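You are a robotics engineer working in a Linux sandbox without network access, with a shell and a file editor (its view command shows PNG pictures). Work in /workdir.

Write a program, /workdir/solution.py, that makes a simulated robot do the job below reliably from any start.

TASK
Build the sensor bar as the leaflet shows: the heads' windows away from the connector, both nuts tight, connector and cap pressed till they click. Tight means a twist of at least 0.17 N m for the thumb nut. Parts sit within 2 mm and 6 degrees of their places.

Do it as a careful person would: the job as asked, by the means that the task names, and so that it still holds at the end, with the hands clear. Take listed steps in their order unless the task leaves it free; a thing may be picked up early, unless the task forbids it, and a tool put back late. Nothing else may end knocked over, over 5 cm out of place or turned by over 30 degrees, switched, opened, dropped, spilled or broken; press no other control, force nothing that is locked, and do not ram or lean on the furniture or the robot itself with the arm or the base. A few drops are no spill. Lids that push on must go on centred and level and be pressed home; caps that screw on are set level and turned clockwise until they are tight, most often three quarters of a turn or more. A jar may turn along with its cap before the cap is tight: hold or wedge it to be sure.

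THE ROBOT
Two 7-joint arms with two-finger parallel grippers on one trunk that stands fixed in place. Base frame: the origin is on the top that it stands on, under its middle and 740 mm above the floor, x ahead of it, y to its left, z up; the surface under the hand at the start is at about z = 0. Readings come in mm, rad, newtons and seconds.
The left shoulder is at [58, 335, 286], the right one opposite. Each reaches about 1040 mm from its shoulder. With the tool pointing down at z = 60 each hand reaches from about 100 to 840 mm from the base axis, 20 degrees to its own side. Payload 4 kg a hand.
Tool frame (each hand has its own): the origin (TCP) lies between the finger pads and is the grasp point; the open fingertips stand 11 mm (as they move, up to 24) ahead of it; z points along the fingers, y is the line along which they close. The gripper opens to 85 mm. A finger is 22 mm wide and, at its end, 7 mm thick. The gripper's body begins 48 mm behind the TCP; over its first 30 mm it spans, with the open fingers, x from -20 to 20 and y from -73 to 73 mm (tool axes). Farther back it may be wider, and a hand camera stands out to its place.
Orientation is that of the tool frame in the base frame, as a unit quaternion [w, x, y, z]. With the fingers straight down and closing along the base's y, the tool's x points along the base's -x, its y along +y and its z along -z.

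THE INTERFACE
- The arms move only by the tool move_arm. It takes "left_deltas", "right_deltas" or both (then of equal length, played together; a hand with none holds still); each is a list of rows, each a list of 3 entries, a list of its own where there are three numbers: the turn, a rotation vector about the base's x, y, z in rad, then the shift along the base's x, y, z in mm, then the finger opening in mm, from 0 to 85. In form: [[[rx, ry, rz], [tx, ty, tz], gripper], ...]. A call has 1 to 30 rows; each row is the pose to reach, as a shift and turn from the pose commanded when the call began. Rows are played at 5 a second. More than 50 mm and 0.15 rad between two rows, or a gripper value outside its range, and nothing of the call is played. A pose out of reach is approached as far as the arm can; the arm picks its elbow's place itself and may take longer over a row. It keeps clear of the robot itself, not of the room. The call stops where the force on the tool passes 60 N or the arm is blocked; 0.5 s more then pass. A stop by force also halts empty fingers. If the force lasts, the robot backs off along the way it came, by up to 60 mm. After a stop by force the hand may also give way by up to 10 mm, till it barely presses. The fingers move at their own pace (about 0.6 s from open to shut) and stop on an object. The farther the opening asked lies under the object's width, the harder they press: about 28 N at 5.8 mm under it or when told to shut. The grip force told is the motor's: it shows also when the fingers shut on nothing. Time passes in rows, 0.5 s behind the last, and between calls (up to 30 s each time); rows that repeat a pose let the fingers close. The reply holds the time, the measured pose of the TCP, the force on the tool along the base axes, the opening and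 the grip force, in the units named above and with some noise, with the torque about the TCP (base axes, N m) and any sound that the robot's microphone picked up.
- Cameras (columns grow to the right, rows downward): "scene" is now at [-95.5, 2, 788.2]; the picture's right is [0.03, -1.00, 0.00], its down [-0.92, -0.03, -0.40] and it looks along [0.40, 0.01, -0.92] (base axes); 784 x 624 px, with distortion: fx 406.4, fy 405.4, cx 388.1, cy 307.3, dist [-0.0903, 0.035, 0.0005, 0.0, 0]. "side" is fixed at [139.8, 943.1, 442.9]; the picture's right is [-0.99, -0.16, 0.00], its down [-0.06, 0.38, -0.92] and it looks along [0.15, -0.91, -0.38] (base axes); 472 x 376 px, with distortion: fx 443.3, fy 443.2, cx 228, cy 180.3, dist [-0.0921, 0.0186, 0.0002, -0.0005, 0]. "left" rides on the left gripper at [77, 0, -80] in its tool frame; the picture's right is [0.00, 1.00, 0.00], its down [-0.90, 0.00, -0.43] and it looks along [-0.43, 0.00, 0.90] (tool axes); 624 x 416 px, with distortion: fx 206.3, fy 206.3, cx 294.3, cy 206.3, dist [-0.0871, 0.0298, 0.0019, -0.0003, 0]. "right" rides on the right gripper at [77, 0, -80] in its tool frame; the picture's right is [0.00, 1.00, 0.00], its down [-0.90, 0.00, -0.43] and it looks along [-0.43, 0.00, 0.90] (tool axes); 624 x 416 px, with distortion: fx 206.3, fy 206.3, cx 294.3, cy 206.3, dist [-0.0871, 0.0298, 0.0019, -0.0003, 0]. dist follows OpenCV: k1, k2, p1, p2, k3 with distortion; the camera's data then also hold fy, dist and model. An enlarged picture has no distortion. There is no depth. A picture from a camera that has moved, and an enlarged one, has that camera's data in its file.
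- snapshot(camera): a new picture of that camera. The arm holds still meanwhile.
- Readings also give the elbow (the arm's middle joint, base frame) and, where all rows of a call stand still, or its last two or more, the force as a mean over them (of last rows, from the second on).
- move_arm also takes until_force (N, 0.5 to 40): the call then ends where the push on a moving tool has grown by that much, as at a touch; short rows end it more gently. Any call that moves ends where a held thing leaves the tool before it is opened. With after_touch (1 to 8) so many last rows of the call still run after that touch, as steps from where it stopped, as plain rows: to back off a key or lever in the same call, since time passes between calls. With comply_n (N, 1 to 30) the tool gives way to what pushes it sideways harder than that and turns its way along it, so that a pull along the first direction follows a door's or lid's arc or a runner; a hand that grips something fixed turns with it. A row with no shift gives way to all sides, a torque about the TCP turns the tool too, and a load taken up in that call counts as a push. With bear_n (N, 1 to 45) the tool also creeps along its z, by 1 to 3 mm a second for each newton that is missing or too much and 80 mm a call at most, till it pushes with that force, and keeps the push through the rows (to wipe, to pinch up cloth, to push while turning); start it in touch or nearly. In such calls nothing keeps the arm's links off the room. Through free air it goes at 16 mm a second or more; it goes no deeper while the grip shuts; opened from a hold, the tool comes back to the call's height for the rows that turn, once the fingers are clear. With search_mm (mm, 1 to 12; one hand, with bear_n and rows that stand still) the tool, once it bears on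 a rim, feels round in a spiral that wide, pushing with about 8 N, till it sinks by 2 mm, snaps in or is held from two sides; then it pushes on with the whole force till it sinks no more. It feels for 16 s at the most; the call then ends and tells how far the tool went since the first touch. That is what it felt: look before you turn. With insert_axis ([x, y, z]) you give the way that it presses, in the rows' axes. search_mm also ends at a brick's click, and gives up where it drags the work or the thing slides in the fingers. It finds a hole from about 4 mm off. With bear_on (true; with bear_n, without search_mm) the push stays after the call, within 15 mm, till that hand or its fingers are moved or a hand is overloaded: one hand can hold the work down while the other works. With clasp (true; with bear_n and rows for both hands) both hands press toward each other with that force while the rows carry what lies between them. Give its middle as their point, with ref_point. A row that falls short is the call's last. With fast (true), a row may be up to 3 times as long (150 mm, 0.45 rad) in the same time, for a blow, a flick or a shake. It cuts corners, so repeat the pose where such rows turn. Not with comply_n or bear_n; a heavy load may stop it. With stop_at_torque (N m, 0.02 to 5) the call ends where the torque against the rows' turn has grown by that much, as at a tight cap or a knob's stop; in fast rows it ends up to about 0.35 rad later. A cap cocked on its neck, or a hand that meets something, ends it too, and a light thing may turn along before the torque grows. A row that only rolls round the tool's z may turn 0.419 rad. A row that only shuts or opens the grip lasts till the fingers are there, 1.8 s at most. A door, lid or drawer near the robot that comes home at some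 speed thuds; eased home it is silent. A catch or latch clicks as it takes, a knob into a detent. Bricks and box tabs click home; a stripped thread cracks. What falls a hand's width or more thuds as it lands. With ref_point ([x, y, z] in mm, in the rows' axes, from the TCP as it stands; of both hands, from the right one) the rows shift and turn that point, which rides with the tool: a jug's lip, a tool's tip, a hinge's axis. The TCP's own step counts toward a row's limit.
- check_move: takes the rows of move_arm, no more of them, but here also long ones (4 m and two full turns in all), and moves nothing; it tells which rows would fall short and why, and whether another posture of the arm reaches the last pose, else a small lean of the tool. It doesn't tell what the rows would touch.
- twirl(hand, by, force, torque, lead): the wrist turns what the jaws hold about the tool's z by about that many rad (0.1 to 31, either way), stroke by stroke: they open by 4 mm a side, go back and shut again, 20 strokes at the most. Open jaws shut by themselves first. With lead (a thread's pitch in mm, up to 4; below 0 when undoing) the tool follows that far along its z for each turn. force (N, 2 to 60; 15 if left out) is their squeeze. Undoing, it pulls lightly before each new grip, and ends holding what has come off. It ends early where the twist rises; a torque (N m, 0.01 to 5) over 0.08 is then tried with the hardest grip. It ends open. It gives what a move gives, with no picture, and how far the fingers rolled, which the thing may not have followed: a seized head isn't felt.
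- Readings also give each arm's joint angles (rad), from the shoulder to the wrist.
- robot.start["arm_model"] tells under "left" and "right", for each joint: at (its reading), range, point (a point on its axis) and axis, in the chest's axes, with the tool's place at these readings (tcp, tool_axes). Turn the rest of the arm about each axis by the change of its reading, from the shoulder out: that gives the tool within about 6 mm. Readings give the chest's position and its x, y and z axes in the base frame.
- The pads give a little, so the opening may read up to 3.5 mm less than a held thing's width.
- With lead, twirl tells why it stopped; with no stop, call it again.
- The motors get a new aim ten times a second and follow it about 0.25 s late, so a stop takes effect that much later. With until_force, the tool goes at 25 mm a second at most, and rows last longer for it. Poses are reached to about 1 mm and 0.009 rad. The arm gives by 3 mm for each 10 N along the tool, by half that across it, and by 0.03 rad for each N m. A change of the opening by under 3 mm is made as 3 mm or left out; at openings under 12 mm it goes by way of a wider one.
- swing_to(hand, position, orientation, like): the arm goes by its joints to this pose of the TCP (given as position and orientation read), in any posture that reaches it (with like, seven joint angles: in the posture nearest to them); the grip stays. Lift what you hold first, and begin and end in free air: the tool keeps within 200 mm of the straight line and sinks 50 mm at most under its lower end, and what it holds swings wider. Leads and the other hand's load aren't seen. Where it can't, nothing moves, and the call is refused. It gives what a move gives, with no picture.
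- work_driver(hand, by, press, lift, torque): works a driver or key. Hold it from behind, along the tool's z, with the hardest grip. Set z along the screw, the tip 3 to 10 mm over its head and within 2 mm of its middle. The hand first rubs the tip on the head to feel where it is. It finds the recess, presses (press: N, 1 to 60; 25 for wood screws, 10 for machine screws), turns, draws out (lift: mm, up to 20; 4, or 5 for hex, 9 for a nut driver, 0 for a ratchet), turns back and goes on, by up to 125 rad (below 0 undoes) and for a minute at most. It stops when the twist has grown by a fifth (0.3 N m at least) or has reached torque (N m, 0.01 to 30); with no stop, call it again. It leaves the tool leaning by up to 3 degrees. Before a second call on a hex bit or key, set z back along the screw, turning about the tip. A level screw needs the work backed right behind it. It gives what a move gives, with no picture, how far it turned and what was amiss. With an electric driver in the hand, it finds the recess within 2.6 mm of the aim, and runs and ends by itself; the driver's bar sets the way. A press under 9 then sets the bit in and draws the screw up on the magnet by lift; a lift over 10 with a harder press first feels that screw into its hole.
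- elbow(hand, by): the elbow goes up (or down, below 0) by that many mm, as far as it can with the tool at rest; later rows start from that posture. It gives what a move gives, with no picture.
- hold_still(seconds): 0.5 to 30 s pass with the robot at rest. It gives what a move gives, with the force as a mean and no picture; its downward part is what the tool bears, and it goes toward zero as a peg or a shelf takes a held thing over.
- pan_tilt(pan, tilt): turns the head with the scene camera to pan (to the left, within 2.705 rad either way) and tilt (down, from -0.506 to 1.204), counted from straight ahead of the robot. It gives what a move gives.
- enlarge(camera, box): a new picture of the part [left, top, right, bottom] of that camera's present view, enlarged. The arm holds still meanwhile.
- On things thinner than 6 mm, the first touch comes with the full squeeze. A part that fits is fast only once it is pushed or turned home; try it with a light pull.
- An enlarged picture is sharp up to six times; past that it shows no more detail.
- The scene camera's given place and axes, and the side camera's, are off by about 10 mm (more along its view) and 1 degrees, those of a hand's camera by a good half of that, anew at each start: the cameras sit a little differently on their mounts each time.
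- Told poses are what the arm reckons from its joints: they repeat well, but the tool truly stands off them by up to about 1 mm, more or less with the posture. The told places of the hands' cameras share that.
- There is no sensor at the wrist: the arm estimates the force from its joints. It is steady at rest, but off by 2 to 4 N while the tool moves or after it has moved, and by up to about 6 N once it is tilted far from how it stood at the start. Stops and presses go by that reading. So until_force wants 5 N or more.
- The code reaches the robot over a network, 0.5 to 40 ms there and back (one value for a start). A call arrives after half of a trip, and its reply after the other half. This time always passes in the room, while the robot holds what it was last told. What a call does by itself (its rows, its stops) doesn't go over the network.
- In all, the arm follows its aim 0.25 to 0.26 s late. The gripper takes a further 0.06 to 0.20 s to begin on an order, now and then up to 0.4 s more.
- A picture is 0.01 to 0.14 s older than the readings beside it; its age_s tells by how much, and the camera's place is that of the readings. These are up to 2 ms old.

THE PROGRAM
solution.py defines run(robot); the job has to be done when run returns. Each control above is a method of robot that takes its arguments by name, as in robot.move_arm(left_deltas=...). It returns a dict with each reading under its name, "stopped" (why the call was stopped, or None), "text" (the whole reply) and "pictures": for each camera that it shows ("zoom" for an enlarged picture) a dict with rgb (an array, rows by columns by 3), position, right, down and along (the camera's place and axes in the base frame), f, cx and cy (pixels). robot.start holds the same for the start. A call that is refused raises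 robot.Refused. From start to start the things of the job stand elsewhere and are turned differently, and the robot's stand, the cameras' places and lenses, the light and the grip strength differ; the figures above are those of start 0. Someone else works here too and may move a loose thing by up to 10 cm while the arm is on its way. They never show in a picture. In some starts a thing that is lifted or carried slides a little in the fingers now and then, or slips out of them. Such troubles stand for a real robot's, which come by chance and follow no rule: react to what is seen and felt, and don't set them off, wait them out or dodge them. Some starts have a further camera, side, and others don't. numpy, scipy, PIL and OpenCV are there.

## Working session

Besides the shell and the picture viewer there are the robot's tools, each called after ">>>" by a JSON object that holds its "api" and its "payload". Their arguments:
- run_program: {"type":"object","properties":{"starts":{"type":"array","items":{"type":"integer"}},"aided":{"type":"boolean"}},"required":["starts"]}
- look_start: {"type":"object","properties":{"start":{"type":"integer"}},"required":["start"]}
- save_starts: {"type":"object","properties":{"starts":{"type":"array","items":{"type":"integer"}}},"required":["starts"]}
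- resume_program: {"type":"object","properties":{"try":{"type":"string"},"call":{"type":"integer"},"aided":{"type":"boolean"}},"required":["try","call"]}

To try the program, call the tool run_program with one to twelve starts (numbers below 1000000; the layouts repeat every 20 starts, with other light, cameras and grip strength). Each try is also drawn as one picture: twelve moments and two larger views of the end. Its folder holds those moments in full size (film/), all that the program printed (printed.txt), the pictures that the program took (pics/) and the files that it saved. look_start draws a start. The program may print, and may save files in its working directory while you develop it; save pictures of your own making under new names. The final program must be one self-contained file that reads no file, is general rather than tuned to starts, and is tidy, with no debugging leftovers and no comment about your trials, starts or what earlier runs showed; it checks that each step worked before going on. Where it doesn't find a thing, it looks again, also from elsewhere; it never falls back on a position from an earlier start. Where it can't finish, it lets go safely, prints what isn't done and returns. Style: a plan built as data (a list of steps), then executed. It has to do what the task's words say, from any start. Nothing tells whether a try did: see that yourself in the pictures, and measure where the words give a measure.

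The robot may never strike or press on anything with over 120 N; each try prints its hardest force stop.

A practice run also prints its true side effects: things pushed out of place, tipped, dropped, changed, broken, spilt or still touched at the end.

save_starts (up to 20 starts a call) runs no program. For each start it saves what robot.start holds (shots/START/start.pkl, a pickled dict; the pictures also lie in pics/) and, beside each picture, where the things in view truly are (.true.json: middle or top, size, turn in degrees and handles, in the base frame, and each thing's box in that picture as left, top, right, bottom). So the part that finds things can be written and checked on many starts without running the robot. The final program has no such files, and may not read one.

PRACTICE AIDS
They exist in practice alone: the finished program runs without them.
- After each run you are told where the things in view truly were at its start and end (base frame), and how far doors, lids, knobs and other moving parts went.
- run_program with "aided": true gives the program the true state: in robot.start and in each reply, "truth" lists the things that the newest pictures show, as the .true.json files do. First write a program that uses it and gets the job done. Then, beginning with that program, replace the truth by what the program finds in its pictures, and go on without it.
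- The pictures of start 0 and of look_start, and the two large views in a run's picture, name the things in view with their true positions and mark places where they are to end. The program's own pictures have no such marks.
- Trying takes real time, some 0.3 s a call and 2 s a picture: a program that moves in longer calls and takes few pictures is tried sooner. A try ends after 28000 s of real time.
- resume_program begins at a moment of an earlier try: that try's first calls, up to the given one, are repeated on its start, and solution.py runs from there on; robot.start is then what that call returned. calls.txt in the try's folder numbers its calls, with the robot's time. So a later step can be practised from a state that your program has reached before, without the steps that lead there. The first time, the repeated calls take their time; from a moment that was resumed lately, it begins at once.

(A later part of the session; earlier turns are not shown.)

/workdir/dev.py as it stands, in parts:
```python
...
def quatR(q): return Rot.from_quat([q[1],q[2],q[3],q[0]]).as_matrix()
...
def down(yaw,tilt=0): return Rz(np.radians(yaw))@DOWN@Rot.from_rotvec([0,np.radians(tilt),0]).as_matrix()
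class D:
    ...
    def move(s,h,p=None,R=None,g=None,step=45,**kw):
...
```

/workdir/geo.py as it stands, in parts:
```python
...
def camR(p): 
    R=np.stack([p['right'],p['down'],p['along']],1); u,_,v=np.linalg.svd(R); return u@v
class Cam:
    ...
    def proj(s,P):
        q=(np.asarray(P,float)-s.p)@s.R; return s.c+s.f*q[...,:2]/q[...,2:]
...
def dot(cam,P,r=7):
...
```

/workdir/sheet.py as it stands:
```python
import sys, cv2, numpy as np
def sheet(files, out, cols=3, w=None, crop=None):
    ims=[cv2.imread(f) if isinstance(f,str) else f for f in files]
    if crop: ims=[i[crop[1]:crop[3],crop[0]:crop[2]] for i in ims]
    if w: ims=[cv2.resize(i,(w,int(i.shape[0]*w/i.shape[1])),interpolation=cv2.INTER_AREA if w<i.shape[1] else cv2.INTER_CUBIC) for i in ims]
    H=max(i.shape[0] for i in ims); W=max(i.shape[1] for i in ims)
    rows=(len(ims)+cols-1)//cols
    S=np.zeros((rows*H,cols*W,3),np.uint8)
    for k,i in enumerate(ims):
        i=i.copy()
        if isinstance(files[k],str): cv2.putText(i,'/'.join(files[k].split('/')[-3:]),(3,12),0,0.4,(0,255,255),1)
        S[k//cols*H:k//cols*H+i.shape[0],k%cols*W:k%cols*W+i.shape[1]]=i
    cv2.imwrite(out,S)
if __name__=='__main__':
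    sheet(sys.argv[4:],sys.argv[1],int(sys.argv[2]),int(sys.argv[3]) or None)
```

```bash
cd /workdir; R=$(ls -d runs/* | tail -1); cat $R/printed.txt | cut -c1-200 ; python3 sheet.py v/a.png 3 0 $R/pics/*zoom.png
```

```text
move right [ 380. -250.  120.] -> [379.4, -250.1, 119.5] ang err [0.   0.11 0.  ] None F [0.2, -0.2, 0.4] op 85.1 q [-0.499, 0.578, -1.033, 2.136, 0.7, 0.815, 2.164] pics [] 0.5s
hold 2.6 [379.5, -250.4, 119.9] [0.001, 0.0, 1.0, 0.0] [0.3, 0.1, 0.3] 85.1 0.1 None
hold 3.6 [379.5, -250.3, 119.9] [0.001, 0.0, 1.0, 0.0] [0.3, 0.1, 0.3] 85.1 0.1 None
hold 4.6 [379.5, -250.4, 119.9] [0.001, 0.0, 1.0, 0.0] [0.3, 0.1, 0.3] 85.1 0.1 None
hold 5.6 [379.5, -250.4, 119.9] [0.001, 0.0, 1.0, 0.0] [0.3, 0.1, 0.3] 85.1 0.1 None
zero 6.3 [379.5, -250.3, 119.9] [0.001, 0.0, 1.0, 0.0] [0.3, 0.1, 0.3] 85.1 0.1 None
zero 7.1 [379.5, -250.3, 119.9] [0.001, 0.0, 1.0, 0.0] [0.3, 0.1, 0.3] 85.1 0.1 None
zero 7.8 [379.5, -250.4, 119.9] [0.001, 0.0, 1.0, 0.0] [0.3, 0.2, 0.3] 85.1 0.0 None
zero 8.5 [379.5, -250.4, 119.9] [0.001, 0.0, 1.0, 0.0] [0.3, 0.1, 0.3] 85.1 0.1 None
zero 9.2 [379.5, -250.4, 119.9] [0.001, 0.0, 1.0, 0.0] [0.3, 0.1, 0.3] 85.1 0.1 None
zero 9.9 [379.5, -250.3, 119.9] [0.001, 0.0, 1.0, 0.0] [0.3, 0.1, 0.3] 85.1 0.0 None
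zero3 11.0 [379.5, -250.3, 119.9] [0.001, 0.0, 1.0, 0.0] [0.3, 0.1, 0.3] 85.1 0.1 None
zero3 12.2 [379.5, -250.3, 119.9] [0.001, 0.0, 1.0, 0.0] [0.3, 0.1, 0.3] 85.1 0.1 None
zero3 13.3 [379.5, -250.4, 119.9] [0.001, 0.0, 1.0, 0.0] [0.3, 0.1, 0.3] 85.1 0.1 None
x+.3 14.0 [380.5, -250.4, 120.1] [0.0, 0.0, 1.0, 0.0] [0.0, 0.1, 0.1] 85.1 0.1 None
x+.3 14.7 [380.5, -250.3, 120.0] [0.001, 0.0, 1.0, 0.001] [0.0, 0.0, 0.2] 85.1 0.1 None
x+.3 15.4 [380.5, -250.3, 120.1] [0.001, 0.0, 1.0, 0.0] [0.0, 0.0, 0.1] 85.1 0.1 None
x+.3 16.1 [380.5, -250.3, 120.1] [0.001, 0.0, 1.0, 0.0] [0.0, 0.0, 0.2] 85.1 0.1 None
x+.3 16.8 [381.4, -250.4, 119.9] [0.0, 0.0, 1.0, 0.0] [0.0, 0.0, 0.1] 85.1 0.1 None
x+.3 17.5 [381.4, -250.4, 119.9] [0.001, 0.0, 1.0, 0.0] [0.0, -0.1, 0.1] 85.1 0.0 None
z-2 18.3 [381.3, -250.0, 117.8] [0.0, 0.0, 1.0, 0.001] [0.2, -0.2, 0.4] 85.1 0.1 None
z-2 19.0 [381.6, -250.2, 116.2] [0.0, 0.0, 1.0, 0.0] [0.4, -0.6, 0.8] 85.1 0.1 None
z-2 19.7 [381.7, -250.1, 114.0] [0.0, 0.0, 1.0, 0.001] [0.3, -0.2, 0.2] 85.1 0.1 None
z-2 20.4 [381.4, -250.2, 111.9] [0.0, 0.0, 1.0, 0.0] [0.1, 0.1, 0.2] 85.1 0.1 None
z-2 21.1 [381.5, -250.2, 109.9] [0.0, 0.0, 1.0, 0.0] [-0.5, -0.1, 0.1] 85.1 0.0 None
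z-2 21.8 [381.5, -249.8, 107.7] [0.001, 0.0, 1.0, 0.001] [-0.8, -0.3, 0.4] 85.1 0.1 None
z-5slow 23.3 [381.5, -250.1, 103.3] [0.0, 0.0, 1.0, 0.0] [-0.9, -0.1, 0.3] 85.1 0.0 None
z-5slow 24.9 [381.5, -249.9, 97.9] [0.0, 0.0, 1.0, 0.0] [-1.0, 0.2, 0.4] 85.1 0.0 None
z-5slow 26.4 [382.0, -249.8, 92.7] [0.0, 0.0, 1.0, 0.001] [-1.1, 0.6, 0.2] 85.1 0.0 None
z-5slow 27.9 [381.7, -250.2, 88.2] [0.001, 0.0, 1.0, 0.0] [-0.7, 0.9, 0.1] 85.1 0.0 None
z-5uf 28.6 [381.3, -250.2, 83.2] [0.0, 0.001, 1.0, 0.001] [-0.7, 1.2, 0.2] 85.1 0.0 None
z-5uf 29.3 [381.5, -250.1, 77.8] [0.0, 0.0, 1.0, 0.0] [-0.5, 1.4, 0.0] 85.1 0.0 None
z-5uf 30.0 [381.5, -250.4, 73.0] [0.0, 0.0, 1.0, 0.001] [-1.0, 1.8, 0.8] 85.1 0.0 None
z-5uf 30.7 [381.8, -250.6, 68.3] [0.0, 0.0, 1.0, 0.0] [-1.2, 2.1, 1.6] 85.1 0.0 None
move right [ 420. -280.   40.] -> [420.1, -279.8, 39.4] ang err [-0.23 -0.11  0.  ] None F [-1.0, 1.5, 1.0] op 85.1 q [-0.424, 0.773, -0.812, 2.105, 0.932, 0.677, 2.108] pics [] 0.3s
move right [ 420. -280.   32.] -> [419.7, -279.3, 32.4] ang err [ 0.46  0.   -0.11] None F [-0.4, 1.6, 1.7] op 85.1 q [-0.398, 0.782, -0.785, 2.11, 0.96, 0.661, 2.079] pics [] 0.3s
touch 85 38.1 [419.7, -279.5, 10.8] [0.0, 0.0, 1.0, -0.001] [-0.3, -0.4, 1.5] 85.1 0.3 stopped in row 25 (right hand): the force on the tool changed by as much as was asked; the commanded pose now lie
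hold 39.2 [419.7, -279.4, 10.9] [0.001, -0.001, 1.0, -0.001] [-0.6, -0.4, 1.4] 85.1 0.4 None
move right [ 420. -280.   32.] -> [419.7, -280.1, 31.6] ang err [ 0.11  0.11 -0.11] None F [0.6, 1.9, -1.1] op 60.3 q [-0.403, 0.782, -0.784, 2.114, 0.962, 0.656, 2.082] pics [] 0.4s
touch 60 44.1 [420.1, -279.9, 19.1] [0.0, -0.001, 1.0, -0.001] [-0.4, 1.3, 0.3] 60.3 0.1 stopped in row 16 (right hand): the force on the tool changed by as much as was asked; the commanded pose now l
hold 45.1 [420.1, -279.9, 19.1] [0.0, -0.001, 1.0, -0.001] [-0.5, 1.5, 0.1] 60.3 0.0 None
move right [ 420. -280.   32.] -> [420.0, -280.2, 31.6] ang err [0.11 0.11 0.34] None F [0.7, 1.2, -2.0] op 40.3 q [-0.403, 0.782, -0.782, 2.112, 0.958, 0.654, 2.077] pics [] 0.4s
touch 40 49.2 [420.2, -280.6, 22.4] [0.0, 0.003, 1.0, -0.001] [0.3, 0.7, -0.2] 40.3 0.1 stopped in row 12 (right hand): the force on the tool changed by as much as was asked; the commanded pose now li
hold 50.3 [420.2, -280.6, 22.5] [0.0, 0.003, 1.0, -0.001] [0.4, 1.0, -0.5] 40.3 0.4 None
move right [ 420. -280.   32.] -> [419.5, -279.4, 31.8] ang err [ 0.11  0.11 -0.11] None F [1.0, 1.2, -1.2] op 26.3 q [-0.403, 0.782, -0.785, 2.114, 0.96, 0.654, 2.082] pics [] 0.4s
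touch 26 54.2 [419.7, -280.2, 24.1] [0.0, -0.001, 1.0, 0.0] [1.2, 1.8, 0.5] 26.3 0.1 stopped in row 11 (right hand): the force on the tool changed by as much as was asked; the commanded pose now lies 
hold 55.2 [419.7, -280.1, 24.1] [0.0, -0.001, 1.0, -0.001] [1.1, 1.9, 0.3] 26.3 0.0 None
move right [ 420. -280.   32.] -> [420.3, -279.8, 31.9] ang err [ 0.11  0.   -0.11] None F [-0.2, 1.6, -0.6] op 16.3 q [-0.403, 0.782, -0.785, 2.112, 0.958, 0.656, 2.086] pics [] 0.7s
touch 16 58.9 [420.1, -279.9, 24.4] [0.0, -0.001, 1.0, 0.0] [0.2, 1.4, 0.8] 16.3 0.1 stopped in row 10 (right hand): the force on the tool changed by as much as was asked; the commanded pose now lies 
hold 59.9 [420.0, -279.9, 24.4] [0.0, -0.001, 1.0, -0.001] [0.0, 1.5, 0.7] 16.3 0.5 None
move right [ 420. -280.   32.] -> [420.1, -279.4, 31.4] ang err [ 0.    0.   -0.11] None F [-0.6, 1.7, -1.3] op 8.9 q [-0.401, 0.784, -0.784, 2.112, 0.96, 0.654, 2.084] pics [] 0.3s
touch 8 63.7 [419.7, -280.0, 24.4] [0.0, -0.001, 1.0, 0.003] [-0.4, 2.2, 0.3] 8.9 0.0 stopped in row 10 (right hand): the force on the tool changed by as much as was asked; the commanded pose now lies
hold 64.8 [419.7, -280.0, 24.4] [0.0, 0.0, 1.0, 0.003] [-0.5, 2.3, 0.0] 8.9 0.1 None
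move right [ 420. -280.   32.] -> [420.4, -279.3, 32.5] ang err [0.11 0.11 0.  ] None F [-0.2, 1.1, -0.6] op 0.0 q [-0.403, 0.782, -0.785, 2.11, 0.956, 0.656, 2.086] pics [] 0.4s
touch 0 68.4 [420.9, -279.7, 24.0] [0.0, 0.0, 1.0, -0.001] [0.2, 0.4, 0.8] 0.0 22.8 stopped in row 10 (right hand): the force on the tool changed by as much as was asked; the commanded pose now lies o
hold 69.4 [420.9, -279.6, 24.0] [0.0, 0.0, 1.0, -0.001] [0.1, 0.4, 0.5] 0.0 22.3 None
clock: 68.4
left_position: [490.9, 232.7, 268.5]
left_orientation: [-0.001, 0.001, 1.0, 0.0]
left_force: [0.0, -0.1, 0.0]
left_moment: [0.0, 0.02, 0.02]
left_opening: 85.1
left_grasp_force: 0.1
left_joint angles: [-0.333, 0.483, -0.852, 1.531, 0.37, 1.299, 2.581]
left_elbow: [238.2, 400.0, 661.0]
right_position: [420.9, -279.7, 24.0]
right_orientation: [0.0, 0.0, 1.0, -0.001]
right_force: [0.2, 0.4, 0.8]
right_moment: [-0.1, 0.06, -0.21]
right_opening: 0.0
right_grasp_force: 22.8
right_joint angles: [-0.389, 0.798, -0.763, 2.114, 0.981, 0.639, 2.065]
right_elbow: [332.9, -448.9, 583.0]
right joints allow a turn about the tool's z of: [6.283, -1.222]
chest position: [-0.0, 0.1, 285.8]
chest axes: [[1.0, 0.0, 0.0], [0.0, 1.0, 0.0], [0.0, 0.0, 1.0]]
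head pan, tilt: [0.031, 1.164]
stopped in row 10 (right hand): the force on the tool changed by as much as was asked; the commanded pose now lies on the row's line, as far along as the tool got
move right [ 420. -280.  150.] -> [419.3, -280.4, 149.6] ang err [0.11 0.   0.46] None F [-0.6, 0.3, 0.2] op 85.1 q [-0.606, 0.585, -1.068, 1.991, 0.641, 0.948, 2.344] pics [] 0.4s
swing 75.1 [315.3, 50.3, 150.2] [-0.001, 0.001, 1.0, 0.0] [-1.5, -1.5, -1.3] 85.1 0.0 None
clock: 75.1
left_position: [490.9, 232.7, 268.5]
left_orientation: [-0.001, 0.001, 1.0, 0.0]
left_force: [-0.1, 0.0, 0.1]
left_moment: [0.0, 0.01, 0.03]
left_opening: 85.1
left_grasp_force: 0.1
left_joint angles: [-0.333, 0.483, -0.852, 1.531, 0.37, 1.299, 2.581]
left_elbow: [238.2, 400.0, 661.0]
right_position: [315.3, 50.3, 150.2]
right_orientation: [-0.001, 0.001, 1.0, 0.0]
right_force: [-1.5, -1.5, -1.3]
right_moment: [0.15, -0.24, -0.2]
right_opening: 85.1
right_grasp_force: 0.0
right_joint angles: [0.901, 0.525, -0.112, 1.703, 0.07, 0.92, 2.1]
right_elbow: [194.9, -169.1, 650.1]
chest position: [-0.0, 0.1, 285.8]
chest axes: [[1.0, 0.0, 0.0], [0.0, 1.0, 0.0], [0.0, 0.0, 1.0]]
head pan, tilt: [0.031, 1.164] 1.3785161972045898
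swing 77.7 [314.7, 49.7, 149.3] [0.002, 0.0, 1.0, 0.0] [-0.5, -0.7, -1.4] 85.1 0.0 None
[0.443, 0.689, -0.864, 1.691, 0.597, 1.045, 1.634] 2.504194974899292
swing 80.9 [330.2, -150.0, 199.8] [-0.001, -0.001, 1.0, -0.003] [-0.5, 1.6, -0.6] 85.1 0.1 None
[0.372, 0.194, -0.251, 2.033, 0.065, 0.927, 2.487] 3.4524261951446533
move left [330. 200. 150.] -> [359.9, 210.0, 185.1] ang err [ -9.37  -8.14 -14.05] stopped in row 13 (left hand): the arm was blocked (upper arm on something outside); the commanded pose is now the me
move right [ 330. -100.  120.] -> [329.6, -99.5, 119.5] ang err [ 0.11  0.   -0.11] None F [-0.6, -0.2, 0.4] op 85.1 q [0.515, 0.405, -0.248, 2.075, 0.157, 0.679, 2.278] pics [] 0.4s
move right [329.6 -99.5 119.5] -> [329.7, -99.8, 119.8] ang err [-0.11  0.11 -0.  ] None F [-0.6, -0.3, 0.4] op 85.1 q [0.513, 0.403, -0.248, 2.077, 0.157, 0.677, 2.279] pics [] 0.6s
zoom grip (414, 624, 3) 568.3 487.6 118.4 0.8s
move right [ 330. -100.  120.] -> [329.8, -99.8, 119.8] ang err [ 0.   -0.46 -0.11] None F [-0.2, -0.2, 0.1] op 40.3 q [0.504, 0.407, -0.253, 2.07, 0.15, 0.686, 2.288] pics [] 0.4s
move right [329.8 -99.8 119.8] -> [329.8, -99.8, 119.8] ang err [0. 0. 0.] None F [-0.1, -0.3, 0.2] op 40.3 q [0.504, 0.407, -0.253, 2.07, 0.15, 0.686, 2.288] pics [] 0.3s
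zoom grip (414, 624, 3) 568.3 487.6 118.4 0.6s
move right [ 330. -100.  120.] -> [330.6, -99.7, 119.8] ang err [ 0.    0.11 -0.11] None F [-0.3, 0.1, 0.4] op 16.3 q [0.511, 0.405, -0.25, 2.075, 0.157, 0.679, 2.281] pics [] 0.4s
move right [330.6 -99.7 119.8] -> [330.6, -99.7, 119.8] ang err [0. 0. 0.] None F [-0.4, 0.2, 0.4] op 16.3 q [0.511, 0.405, -0.25, 2.075, 0.157, 0.679, 2.281] pics [] 0.2s
zoom grip (414, 624, 3) 568.3 487.6 118.4 0.6s
move right [ 330. -100.  120.] -> [330.3, -100.4, 120.3] ang err [-0.49  0.    0.32] None F [-0.5, 1.1, -0.5] op 85.1 q [-0.124, 0.801, -1.292, 2.059, 0.923, 1.037, 3.065] pics [] 1.0s
move right [ 330.3 -100.4  120.3] -> [330.1, -100.6, 120.5] ang err [ 0.08 -0.08 -0.  ] None F [-0.3, 1.0, -0.6] op 85.1 q [-0.122, 0.799, -1.292, 2.059, 0.923, 1.037, 3.063] pics [] 0.6s
zoom grip (414, 624, 3) 568.3 487.6 118.4 0.6s
move right [ 330. -100.  120.] -> [329.9, -100.3, 119.7] ang err [ 0.16 -0.   -0.16] None F [-0.2, 0.7, 0.0] op 39.6 q [-0.117, 0.822, -1.311, 2.054, 0.942, 1.068, 3.046] pics [] 0.4s
move right [ 329.9 -100.3  119.7] -> [329.9, -100.3, 119.8] ang err [0. 0. 0.] None F [-0.2, 0.7, 0.0] op 39.6 q [-0.117, 0.822, -1.311, 2.054, 0.942, 1.068, 3.046] pics [] 0.3s
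zoom grip (414, 624, 3) 568.3 487.6 118.4 0.6s
move right [ 330. -100.  120.] -> [329.9, -100.3, 119.7] ang err [ 0.16 -0.   -0.16] None F [-0.2, 1.1, -0.2] op 15.5 q [-0.12, 0.838, -1.328, 2.054, 0.956, 1.086, 3.032] pics [] 0.4s
move right [ 329.9 -100.3  119.7] -> [329.9, -100.3, 119.7] ang err [0. 0. 0.] None F [-0.2, 1.1, -0.2] op 15.5 q [-0.12, 0.838, -1.328, 2.054, 0.956, 1.086, 3.032] pics [] 0.3s
zoom grip (414, 624, 3) 568.3 487.6 118.4 0.6s
```

View /workdir/v/a.png

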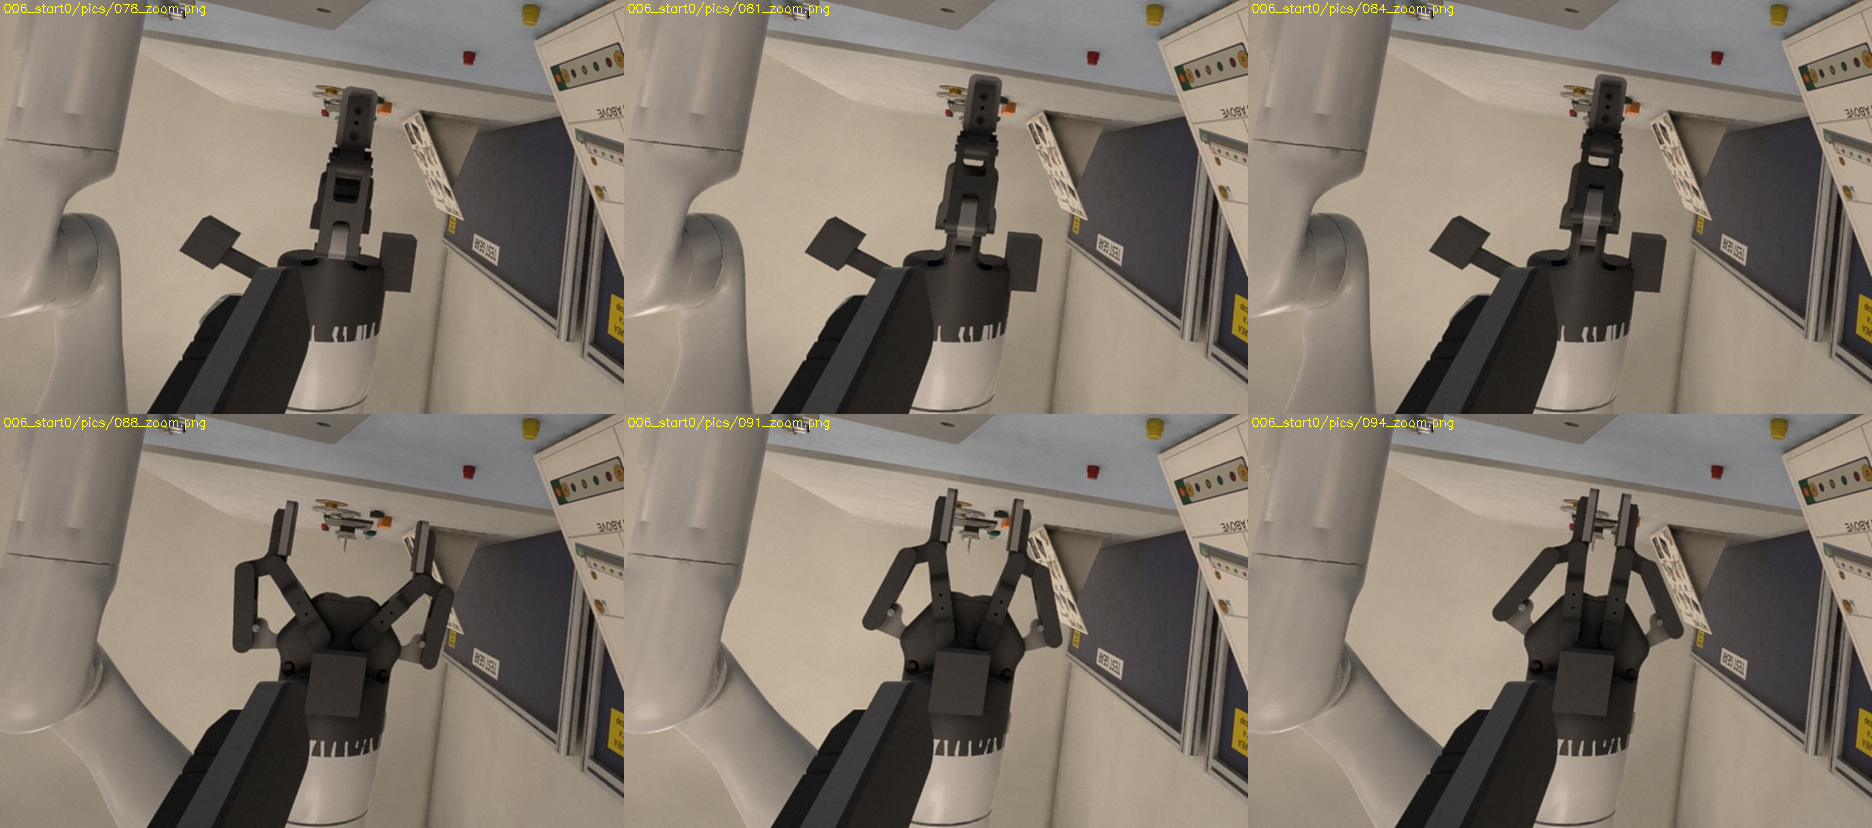

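```bash
cd /workdir; grep blocked runs/006_start0/printed.txt; cat > kin.py <<'EOF'
import pickle,re,numpy as np
from scipy.spatial.transform import Rotation as Rot
np.set_printoptions(precision=3,suppress=True,linewidth=150)
def fk(m,q,chest):
    R=np.eye(3); t=np.array(chest,float); pts=[]
    for p,a,d in zip(m['point'],m['axis'],np.array(q)-m['at']):
        p=np.array(p); a=np.array(a)/np.linalg.norm(a); pts.append(R@p+t)
        r=Rot.from_rotvec(a*d).as_matrix(); t=t+R@(p-r@p); R=R@r
    return R@m['tcp']+t,R@np.array(m['tool_axes']).T,np.array(pts)
st=pickle.load(open('shots/0/start.pkl','rb'))
E=[]
for l in open('runs/005_start0/printed.txt'):
    m=re.match(r'move (\w+) .*-> (\[.*?\]).* q (\[.*?\])',l)
    if m: E.append(fk(st['arm_model'][m[1]],eval(m[3]),st['chest position'])[0]-eval(m[2]))
print(np.abs(E).max(0),np.std(E,0))
for h in('left','right'):
    print(h,*fk(st['arm_model'][h],np.zeros(7),st['chest position']),sep='\n')
    print(fk(st['arm_model'][h],[0,.5,0,1.6,0,1.04,0],st['chest position'])[:2])
for s in range(20):
    st=pickle.load(open(f'shots/{s}/start.pkl','rb'))
    from dev import quatR
    for h in('left','right'):
        p=st['pictures'][h]; R=quatR(st[h+'_orientation'])
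        print(s,h,R.T@(p['position']-st[h+'_position']),R.T@p['along'],p['cx'],p['cy'],end=' | ')
    print(st['pictures']['scene']['rgb'].shape)
EOF
python3 kin.py
cat > solution.py <<'EOF'
import sys; sys.path.insert(0,'/workdir')
from dev import *
def run(robot):
    d=D(robot)
    for pan,tilt in ((1.3,.6),(-1.3,.6),(0,.6),(2.5,.6),(-2.5,.6)):
        robot.pan_tilt(pan=pan,tilt=tilt); robot.snapshot(camera='scene')
    robot.pan_tilt(pan=0,tilt=1.1)
    d.move('right',[380,-100,200],down(0,0))
    d.move('right',[380,-100,200],down(0,-45)); robot.snapshot(camera='right')
    d.move('right',[380,-100,200],down(0,0))
    d.move('right',[380,-100,200],down(0,45)); robot.snapshot(camera='right')
EOF
```

```text
move left [330. 200. 150.] -> [359.9, 210.0, 185.1] ang err [ -9.37  -8.14 -14.05] stopped in row 13 (left hand): the arm was blocked (upper arm on something outside); the commanded pose is now the measured one F [1.9, -2.0, 0.7] op 85.1 q [-0.909, 2.098, -2.494, 2.354, 1.264, 1.55, 3.042] pics [] 1.7s
[0.965 1.271 0.799] [0.356 0.361 0.275]
left
[  60.052  328.663 1330.482]
[[-1.  0.  0.]
 [-0. -1.  0.]
 [ 0.  0.  1.]]
[[  60.     330.1    157.5  ]
 [  59.967  335.508  285.8  ]
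 [  60.008  341.848  496.237]
 [  59.96   335.411  706.58 ]
 [  59.887  329.06   915.012]
 [  59.921  328.923 1020.981]
 [  59.976  328.66  1188.382]]
(array([533.469, 328.688, 186.883]), array([[ 1.   ,  0.   ,  0.002],
       [ 0.   , -1.   ,  0.   ],
       [ 0.002, -0.   , -1.   ]]))
right
[  60.179 -328.544 1330.455]
[[-1. -0.  0.]
 [ 0. -1. -0.]
 [ 0. -0.  1.]]
[[  60.    -329.9    157.5  ]
 [  59.997 -335.285  285.8  ]
 [  59.971 -341.675  496.214]
 [  60.046 -335.276  706.63 ]
 [  60.041 -328.908  915.017]
 [  60.076 -328.782 1020.955]
 [  60.135 -328.562 1188.455]]
(array([ 533.5  , -328.55 ,  186.878]), array([[ 1.   ,  0.   ,  0.002],
       [ 0.   , -1.   , -0.   ],
       [ 0.002,  0.   , -1.   ]]))
0 left [ 77.159  -0.254 -79.746] [-0.431 -0.     0.902] 294.3 206.3 | 0 right [ 76.439   0.361 -80.752] [-0.43  -0.001  0.903] 294.3 206.3 | (624, 784, 3)
1 left [ 76.542  -0.294 -79.753] [-0.429  0.     0.903] 294.3 206.3 | 1 right [ 77.438   0.1   -81.055] [-0.43   0.     0.903] 294.3 206.3 | (624, 784, 3)
2 left [ 76.7   0.1 -79.6] [-0.43   0.     0.903] 294.3 206.3 | 2 right [ 77.6    -0.083 -80.9  ] [-0.43  -0.001  0.903] 294.3 206.3 | (624, 784, 3)
3 left [ 76.8    0.04 -80.  ] [-0.43   0.002  0.903] 294.3 206.3 | 3 right [ 77.099   0.554 -80.5  ] [-0.431 -0.     0.902] 294.3 206.3 | (624, 784, 3)
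4 left [ 76.442   0.2   -79.253] [-0.431  0.001  0.902] 294.3 206.3 | 4 right [ 77.363  -0.607 -80.844] [-0.431  0.001  0.902] 294.3 206.3 | (624, 784, 3)
5 left [ 76.6  -0.1 -79.6] [-0.43  -0.     0.903] 294.3 206.3 | 5 right [ 77.601  -0.151 -80.9  ] [-0.431  0.     0.903] 294.3 206.3 | (624, 784, 3)
6 left [ 75.4    -0.049 -76.2  ] [-0.432 -0.001  0.902] 294.3 206.3 | 6 right [ 77.101   0.346 -80.8  ] [-0.432 -0.     0.902] 294.3 206.3 | (624, 784, 3)
7 left [ 76.7  -0.1 -79.5] [-0.428  0.     0.904] 294.3 206.3 | 7 right [ 77.3   0.2 -80.7] [-0.428  0.001  0.903] 294.3 206.3 | (624, 784, 3)
8 left [ 76.9   0.  -79.7] [-0.43  -0.001  0.903] 294.3 206.3 | 8 right [ 76.262  -0.238 -80.748] [-0.431 -0.001  0.902] 294.3 206.3 | (624, 784, 3)
9 left [ 76.901  -0.152 -79.7  ] [-0.429  0.001  0.903] 294.3 206.3 | 9 right [ 76.478  -0.561 -80.706] [-0.429  0.001  0.903] 294.3 206.3 | (624, 784, 3)
10 left [ 76.9     0.041 -79.4  ] [-0.431  0.001  0.903] 294.3 206.3 | 10 right [ 76.5  -0.1 -80.6] [-0.431  0.     0.902] 294.3 206.3 | (624, 784, 3)
11 left [ 76.9    -0.046 -79.9  ] [-0.432 -0.002  0.902] 294.3 206.3 | 11 right [ 77.138   0.    -81.054] [-0.43  -0.002  0.903] 294.3 206.3 | (624, 784, 3)
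12 left [ 77.   -0.2 -79.7] [-0.432  0.001  0.902] 294.3 206.3 | 12 right [ 76.8  -0.7 -80.9] [-0.431  0.     0.902] 294.3 206.3 | (624, 784, 3)
13 left [ 77.159   0.1   -79.646] [-0.431 -0.001  0.902] 294.3 206.3 | 13 right [ 76.6  -0.1 -80.8] [-0.43  -0.001  0.903] 294.3 206.3 | (624, 784, 3)
14 left [ 77.    0.2 -79.7] [-0.43  -0.     0.903] 294.3 206.3 | 14 right [ 76.238   0.053 -80.853] [-0.429 -0.001  0.903] 294.3 206.3 | (624, 784, 3)
15 left [ 77.341   0.096 -79.655] [-0.43   0.     0.903] 294.3 206.3 | 15 right [ 76.5   0.2 -81. ] [-0.431 -0.     0.902] 294.3 206.3 | (624, 784, 3)
16 left [ 76.7     0.107 -79.6  ] [-0.431  0.001  0.902] 294.3 206.3 | 16 right [ 76.8  -0.4 -81.3] [-0.43   0.001  0.903] 294.3 206.3 | (624, 784, 3)
17 left [ 77.101   0.008 -79.6  ] [-0.432  0.001  0.902] 294.3 206.3 | 17 right [ 76.901  -0.546 -80.8  ] [-0.431  0.001  0.902] 294.3 206.3 | (624, 784, 3)
18 left [ 78.4     0.257 -78.9  ] [-0.43  -0.     0.903] 294.3 206.3 | 18 right [ 76.862  -0.1   -80.746] [-0.431  0.001  0.902] 294.3 206.3 | (624, 784, 3)
19 left [ 77.1     0.154 -79.7  ] [-0.429 -0.001  0.903] 294.3 206.3 | 19 right [ 77.038  -0.3   -80.954] [-0.429 -0.001  0.903] 294.3 206.3 | (624, 784, 3)
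```

>>> {"api": "run_program", "payload": {"starts": [4]}}

```text
start 4: the program ran to its end; ended at 25 s after 17 calls; force stops 0; side effects: none; picture: runs/007_start4/film.png
truly, at the start (base frame, mm): circuit board middle [214.0, 480.0, 17.0], turned -102.0 degrees; light baffle middle [470.0, 552.0, 12.0], turned -148.0 degrees; cover plate middle [137.0, 502.0, 16.0], turned -102.0 degrees; sensor head middle [251.0, 57.0, 24.0], turned -93.0 degrees; red lens middle [474.0, -15.0, 8.0], turned -35.0 degrees; sensor head middle [249.0, 7.0, 24.0], turned -93.0 degrees; green lens middle [239.0, -224.0, 8.0], turned -74.0 degrees; sensor head middle [247.0, -43.0, 24.0], turned -93.0 degrees; yellow lens middle [462.0, 31.0, 8.0], turned 115.0 degrees; sensor head middle [245.0, -93.0, 24.0], turned -93.0 degrees; purple lens middle [383.0, -230.0, 8.0], turned -142.0 degrees; thumb nut middle [192.0, 258.0, 7.0], turned -125.0 degrees; thumb nut middle [368.0, 208.0, 7.0], turned -58.0 degrees; round connector middle [462.0, 179.0, 10.0], turned -147.0 degrees; connector cap middle [161.0, -147.0, 7.0], turned -162.0 degrees; bar base middle [315.0, 250.0, 34.0], turned -90.0 degrees
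truly, at the end (base frame, mm): circuit board middle [214.0, 480.0, 17.0], turned -102.0 degrees; light baffle middle [470.0, 552.0, 12.0], turned -148.0 degrees; cover plate middle [137.0, 502.0, 16.0], turned -102.0 degrees; sensor head middle [251.0, 57.0, 24.0], turned -93.0 degrees; red lens middle [474.0, -15.0, 8.0], turned -35.0 degrees; sensor head middle [249.0, 7.0, 24.0], turned -93.0 degrees; green lens middle [239.0, -224.0, 8.0], turned -74.0 degrees; sensor head middle [247.0, -43.0, 24.0], turned -93.0 degrees; yellow lens middle [462.0, 31.0, 8.0], turned 115.0 degrees; sensor head middle [245.0, -93.0, 24.0], turned -93.0 degrees; purple lens middle [383.0, -230.0, 8.0], turned -142.0 degrees; thumb nut middle [192.0, 258.0, 7.0], turned -125.0 degrees; thumb nut middle [368.0, 208.0, 7.0], turned -58.0 degrees; round connector middle [462.0, 179.0, 10.0], turned -147.0 degrees; connector cap middle [161.0, -147.0, 7.0], turned -162.0 degrees; small parts rack middle [308.0, -21.0, 10.0], turned -93.0 degrees
move right [ 380. -100.  200.] -> [379.3, -100.8, 200.5] ang err [ 0.   -0.23 -0.11] None F [1.1, 0.7, 2.0] op 85.2 q [0.661, 0.319, 0.056, 1.841, -0.023, 0.983, 2.548] pics [] 0.5s
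move right [ 380. -100.  200.] -> [380.8, -99.0, 199.5] ang err [-0.15  0.18  0.06] None F [1.2, -2.1, 0.3] op 85.2 q [1.454, 0.246, 0.36, 2.409, 1.428, 0.614, 0.749] pics [] 0.6s
move right [ 380. -100.  200.] -> [379.6, -99.9, 200.1] ang err [-0.11  0.11 -0.34] None F [0.7, 2.1, 0.4] op 85.2 q [0.51, 0.326, -0.145, 1.84, 0.056, 0.977, 2.47] pics [] 0.7s
move right [ 380. -100.  200.] -> [381.1, -100.9, 200.7] ang err [0.26 0.23 0.02] None F [-0.2, 2.2, 1.6] op 85.2 q [0.295, 0.841, -0.209, 1.236, -0.188, 1.778, 2.674] pics [] 0.5s
```

```bash
cd /workdir; R=$(ls -d runs/* | tail -1); ls $R/pics; python3 sheet.py v/a.png 3 624 $(ls $R/pics/*.png | grep -v 000_) $R/pics/000_side.png
```

```text
000_left.json
000_left.png
000_right.json
000_right.png
000_scene.json
000_scene.png
000_side.json
000_side.png
002_scene.json
002_scene.png
004_scene.json
004_scene.png
006_scene.json
006_scene.png
008_scene.json
008_scene.png
010_scene.json
010_scene.png
015_right.json
015_right.png
018_right.json
018_right.png
```

View /workdir/v/a.png

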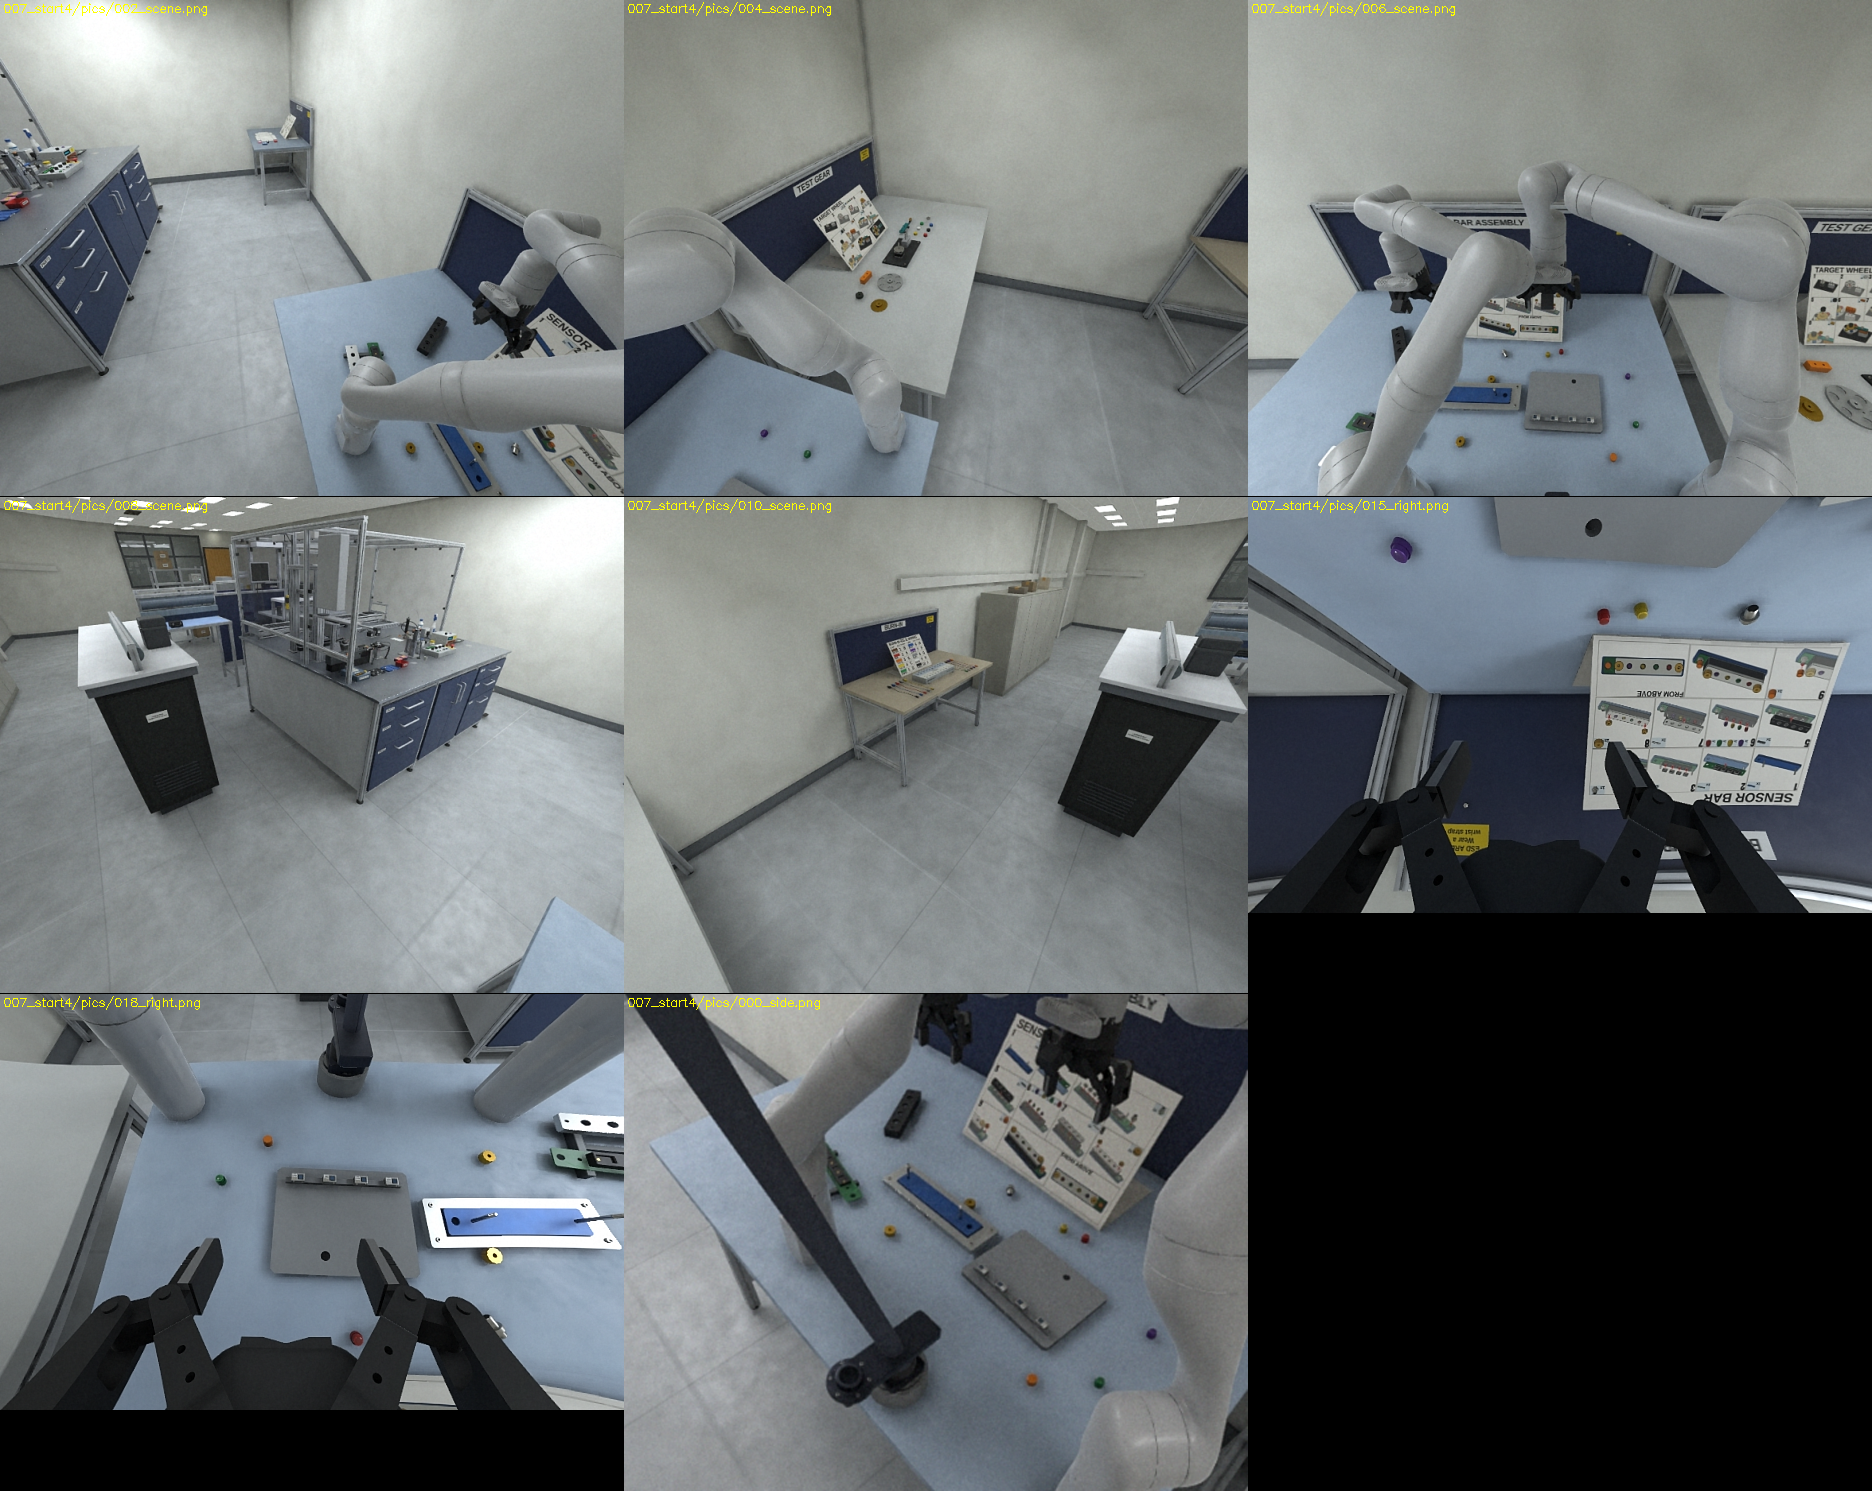

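```bash
cd /workdir; python3 - <<'EOF'
from geo import *
np.set_printoptions(precision=2,suppress=True,linewidth=150)
L=pickle.load(open('runs/005_start0/log.pkl','rb'))
a=np.radians(25.45); M=np.array([[0,1,0],[-np.cos(a),0,-np.sin(a)],[-np.sin(a),0,np.cos(a)]]).T
for l in L[::2]:
    p,R=l['pose']; Rc=camR(l['pic']); Rt=Rc@M.T
    print(l['cam'],l['tag'],p,Rt.T@(l['pic']['position']-p),np.degrees(Rot.from_matrix(R.T@Rt).as_rotvec()),l['pic']['age_s'])
EOF
```

```text
right jig [344.3  49.8 110.3] [ 76.46   0.07 -81.34] [-0.   -0.03  0.06] 0.036
right jig [314.5  50.  110.4] [ 76.69  -0.74 -80.7 ] [ 0.02 -0.01  0.04] 0.051
right jig [314.8  49.  170. ] [ 76.44   0.42 -80.75] [-0.01 -0.07  0.07] 0.04
right jig [314.3  50.2 109.9] [ 77.08   0.29 -80.93] [ 0.02 -0.12  0.05] 0.033
right jig [314.8  50.4 110.6] [ 76.86   0.38 -81.04] [-0.02 -0.12  0.04] 0.035
right jigend [315.8 -29.4  95.7] [ 76.49   0.07 -81.1 ] [ 0.07 -0.04  0.02] 0.035
right jigend [360.8 134.9  95.4] [ 76.16   0.26 -81.05] [-0.01 -0.07  0.04] 0.036
right jigend [299.8 134.8  74.4] [ 76.11   0.3  -80.62] [-0.06 -0.08  0.03] 0.037
right head [ 254.7 -126.4   70.5] [ 76.54   0.4  -81.15] [ 0.03 -0.02  0.15] 0.035
right lens [423.2 -72.3  44.9] [ 76.51   0.17 -80.99] [-0.05 -0.07 -0.01] 0.032
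right nut [489.9 -73.2  70.7] [ 76.11   0.12 -80.99] [ 0.03 -0.07  0.01] 0.023
right cap [489.9 -73.2  70.7] [ 76.1    0.12 -81.  ] [ 0.03 -0.07  0.01] 0.027
left jig [344.8  50.4 109.6] [ 77.08  -0.23 -79.72] [-0.03 -0.01  0.03] 0.025
left jig [315.3  50.1 110.1] [ 76.81  -0.22 -79.59] [ 0.06  0.01 -0.02] 0.038
left jig [314.8  50.1 170. ] [ 77.14  -0.16 -79.87] [ 0.03 -0.06  0.03] 0.05
left jig [315.4  50.9 110.1] [ 77.11   0.08 -79.69] [0.01 0.   0.05] 0.046
left jig [315.3  49.7 109.8] [ 76.93  -0.06 -79.72] [ 0.   -0.08  0.06] 0.025
left jigend [314.7 -30.6  96.1] [ 77.12   0.14 -79.59] [-0.05 -0.03  0.06] 0.035
left jigend [360.2 134.9  95.1] [ 76.67  -0.12 -79.75] [-0.   -0.12  0.03] 0.033
left jigend [299.8 135.1  75.5] [ 77.2   -0.21 -80.07] [-0.04 -0.04  0.02] 0.047
left board [265.7 413.4  75. ] [ 76.83   0.17 -79.73] [ 0.02 -0.02 -0.01] 0.037
left board [295.7 350.2  75.9] [ 76.82  -0.2  -79.71] [-0.02 -0.08  0.  ] 0.031
left board [325.6 286.7  74.9] [ 77.23  -0.17 -79.87] [ 0.05 -0.07 -0.02] 0.038
left cover [261.8 383.   76.2] [ 76.94  -0.14 -79.6 ] [ 0.07 -0.07  0.04] 0.041
left cover [272.  344.1  75.3] [ 77.31   0.15 -79.97] [-0.03 -0.1   0.05] 0.051
left cover [258.5 260.2  75.3] [ 77.26   0.06 -79.87] [-0.01 -0.11  0.11] 0.024
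left baffle [493.  450.3  74.6] [ 77.11  -0.1  -79.72] [ 0.11 -0.12  0.1 ] 0.033
left baffle [524.6 388.   74.9] [ 76.88  -0.21 -79.83] [-0.07 -0.06  0.03] 0.033
left baffle [557.8 326.   74.5] [ 77.22   0.09 -79.78] [-0.03 -0.07  0.04] 0.044
```

```bash
cd /workdir; cat > ba2.py <<'EOF'
from geo import *
np.set_printoptions(precision=3,suppress=True,linewidth=150)
L=pickle.load(open('runs/005_start0/log.pkl','rb')); E=pickle.load(open('E5.pkl','rb'))
a=np.radians(25.5); M=np.array([[0,1,0],[-np.cos(a),0,-np.sin(a)],[-np.sin(a),0,np.cos(a)]]).T
for h in('right','left'):
    V=[l for l in L if l['cam']==h and l['tag'].startswith('jig')]
    X=np.array([[315+a*28,51+b*128,18.] for a in(-1,1) for b in(-1,1)]); e=E[h]
    obs=[]
    for i,l in enumerate(V):
        c=Cam(l['pic'],e)
        for k in range(4):
            d=dot(c,X[k],6)
            if d: obs.append((i,k,d[0],d[1]))
    for mode in 'cam','tool':
        pics=[dict(l['pic']) for l in V]
        if mode=='tool':
            for p,l in zip(pics,V): p['position']=l['pose'][0]+camR(p)@M.T@[77,0,-80]
        def res(x):
            cs=[Cam(p,x[:6]) for p in pics]; P=x[6:].reshape(4,3)
            return np.concatenate([(cs[i].proj(P[k])-uv)*np.linalg.norm(cs[i].p-P[k])/cs[i].f for i,k,uv,a in obs])
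        s=least_squares(res,np.r_[e,X.ravel()])
        print(h,mode,len(obs),s.x[:3],'rms',np.sqrt((s.fun**2).mean())); print(s.x[6:].reshape(4,3).mean(0))
EOF
python3 ba2.py
```

```text
right cam 46 [-6.327 -1.833 -3.051] rms 0.12659167370367566
[315.493  50.734  18.197]
right tool 46 [-6.642 -1.539 -2.78 ] rms 0.13600459899192618
[314.997  50.426  17.171]
left cam 44 [-4.08  -5.789 -2.521] rms 0.24132097971077757
[314.807  51.216  18.131]
left tool 44 [-4.148 -5.597 -2.292] rms 0.217642417797227
[315.02   51.247  18.446]
```

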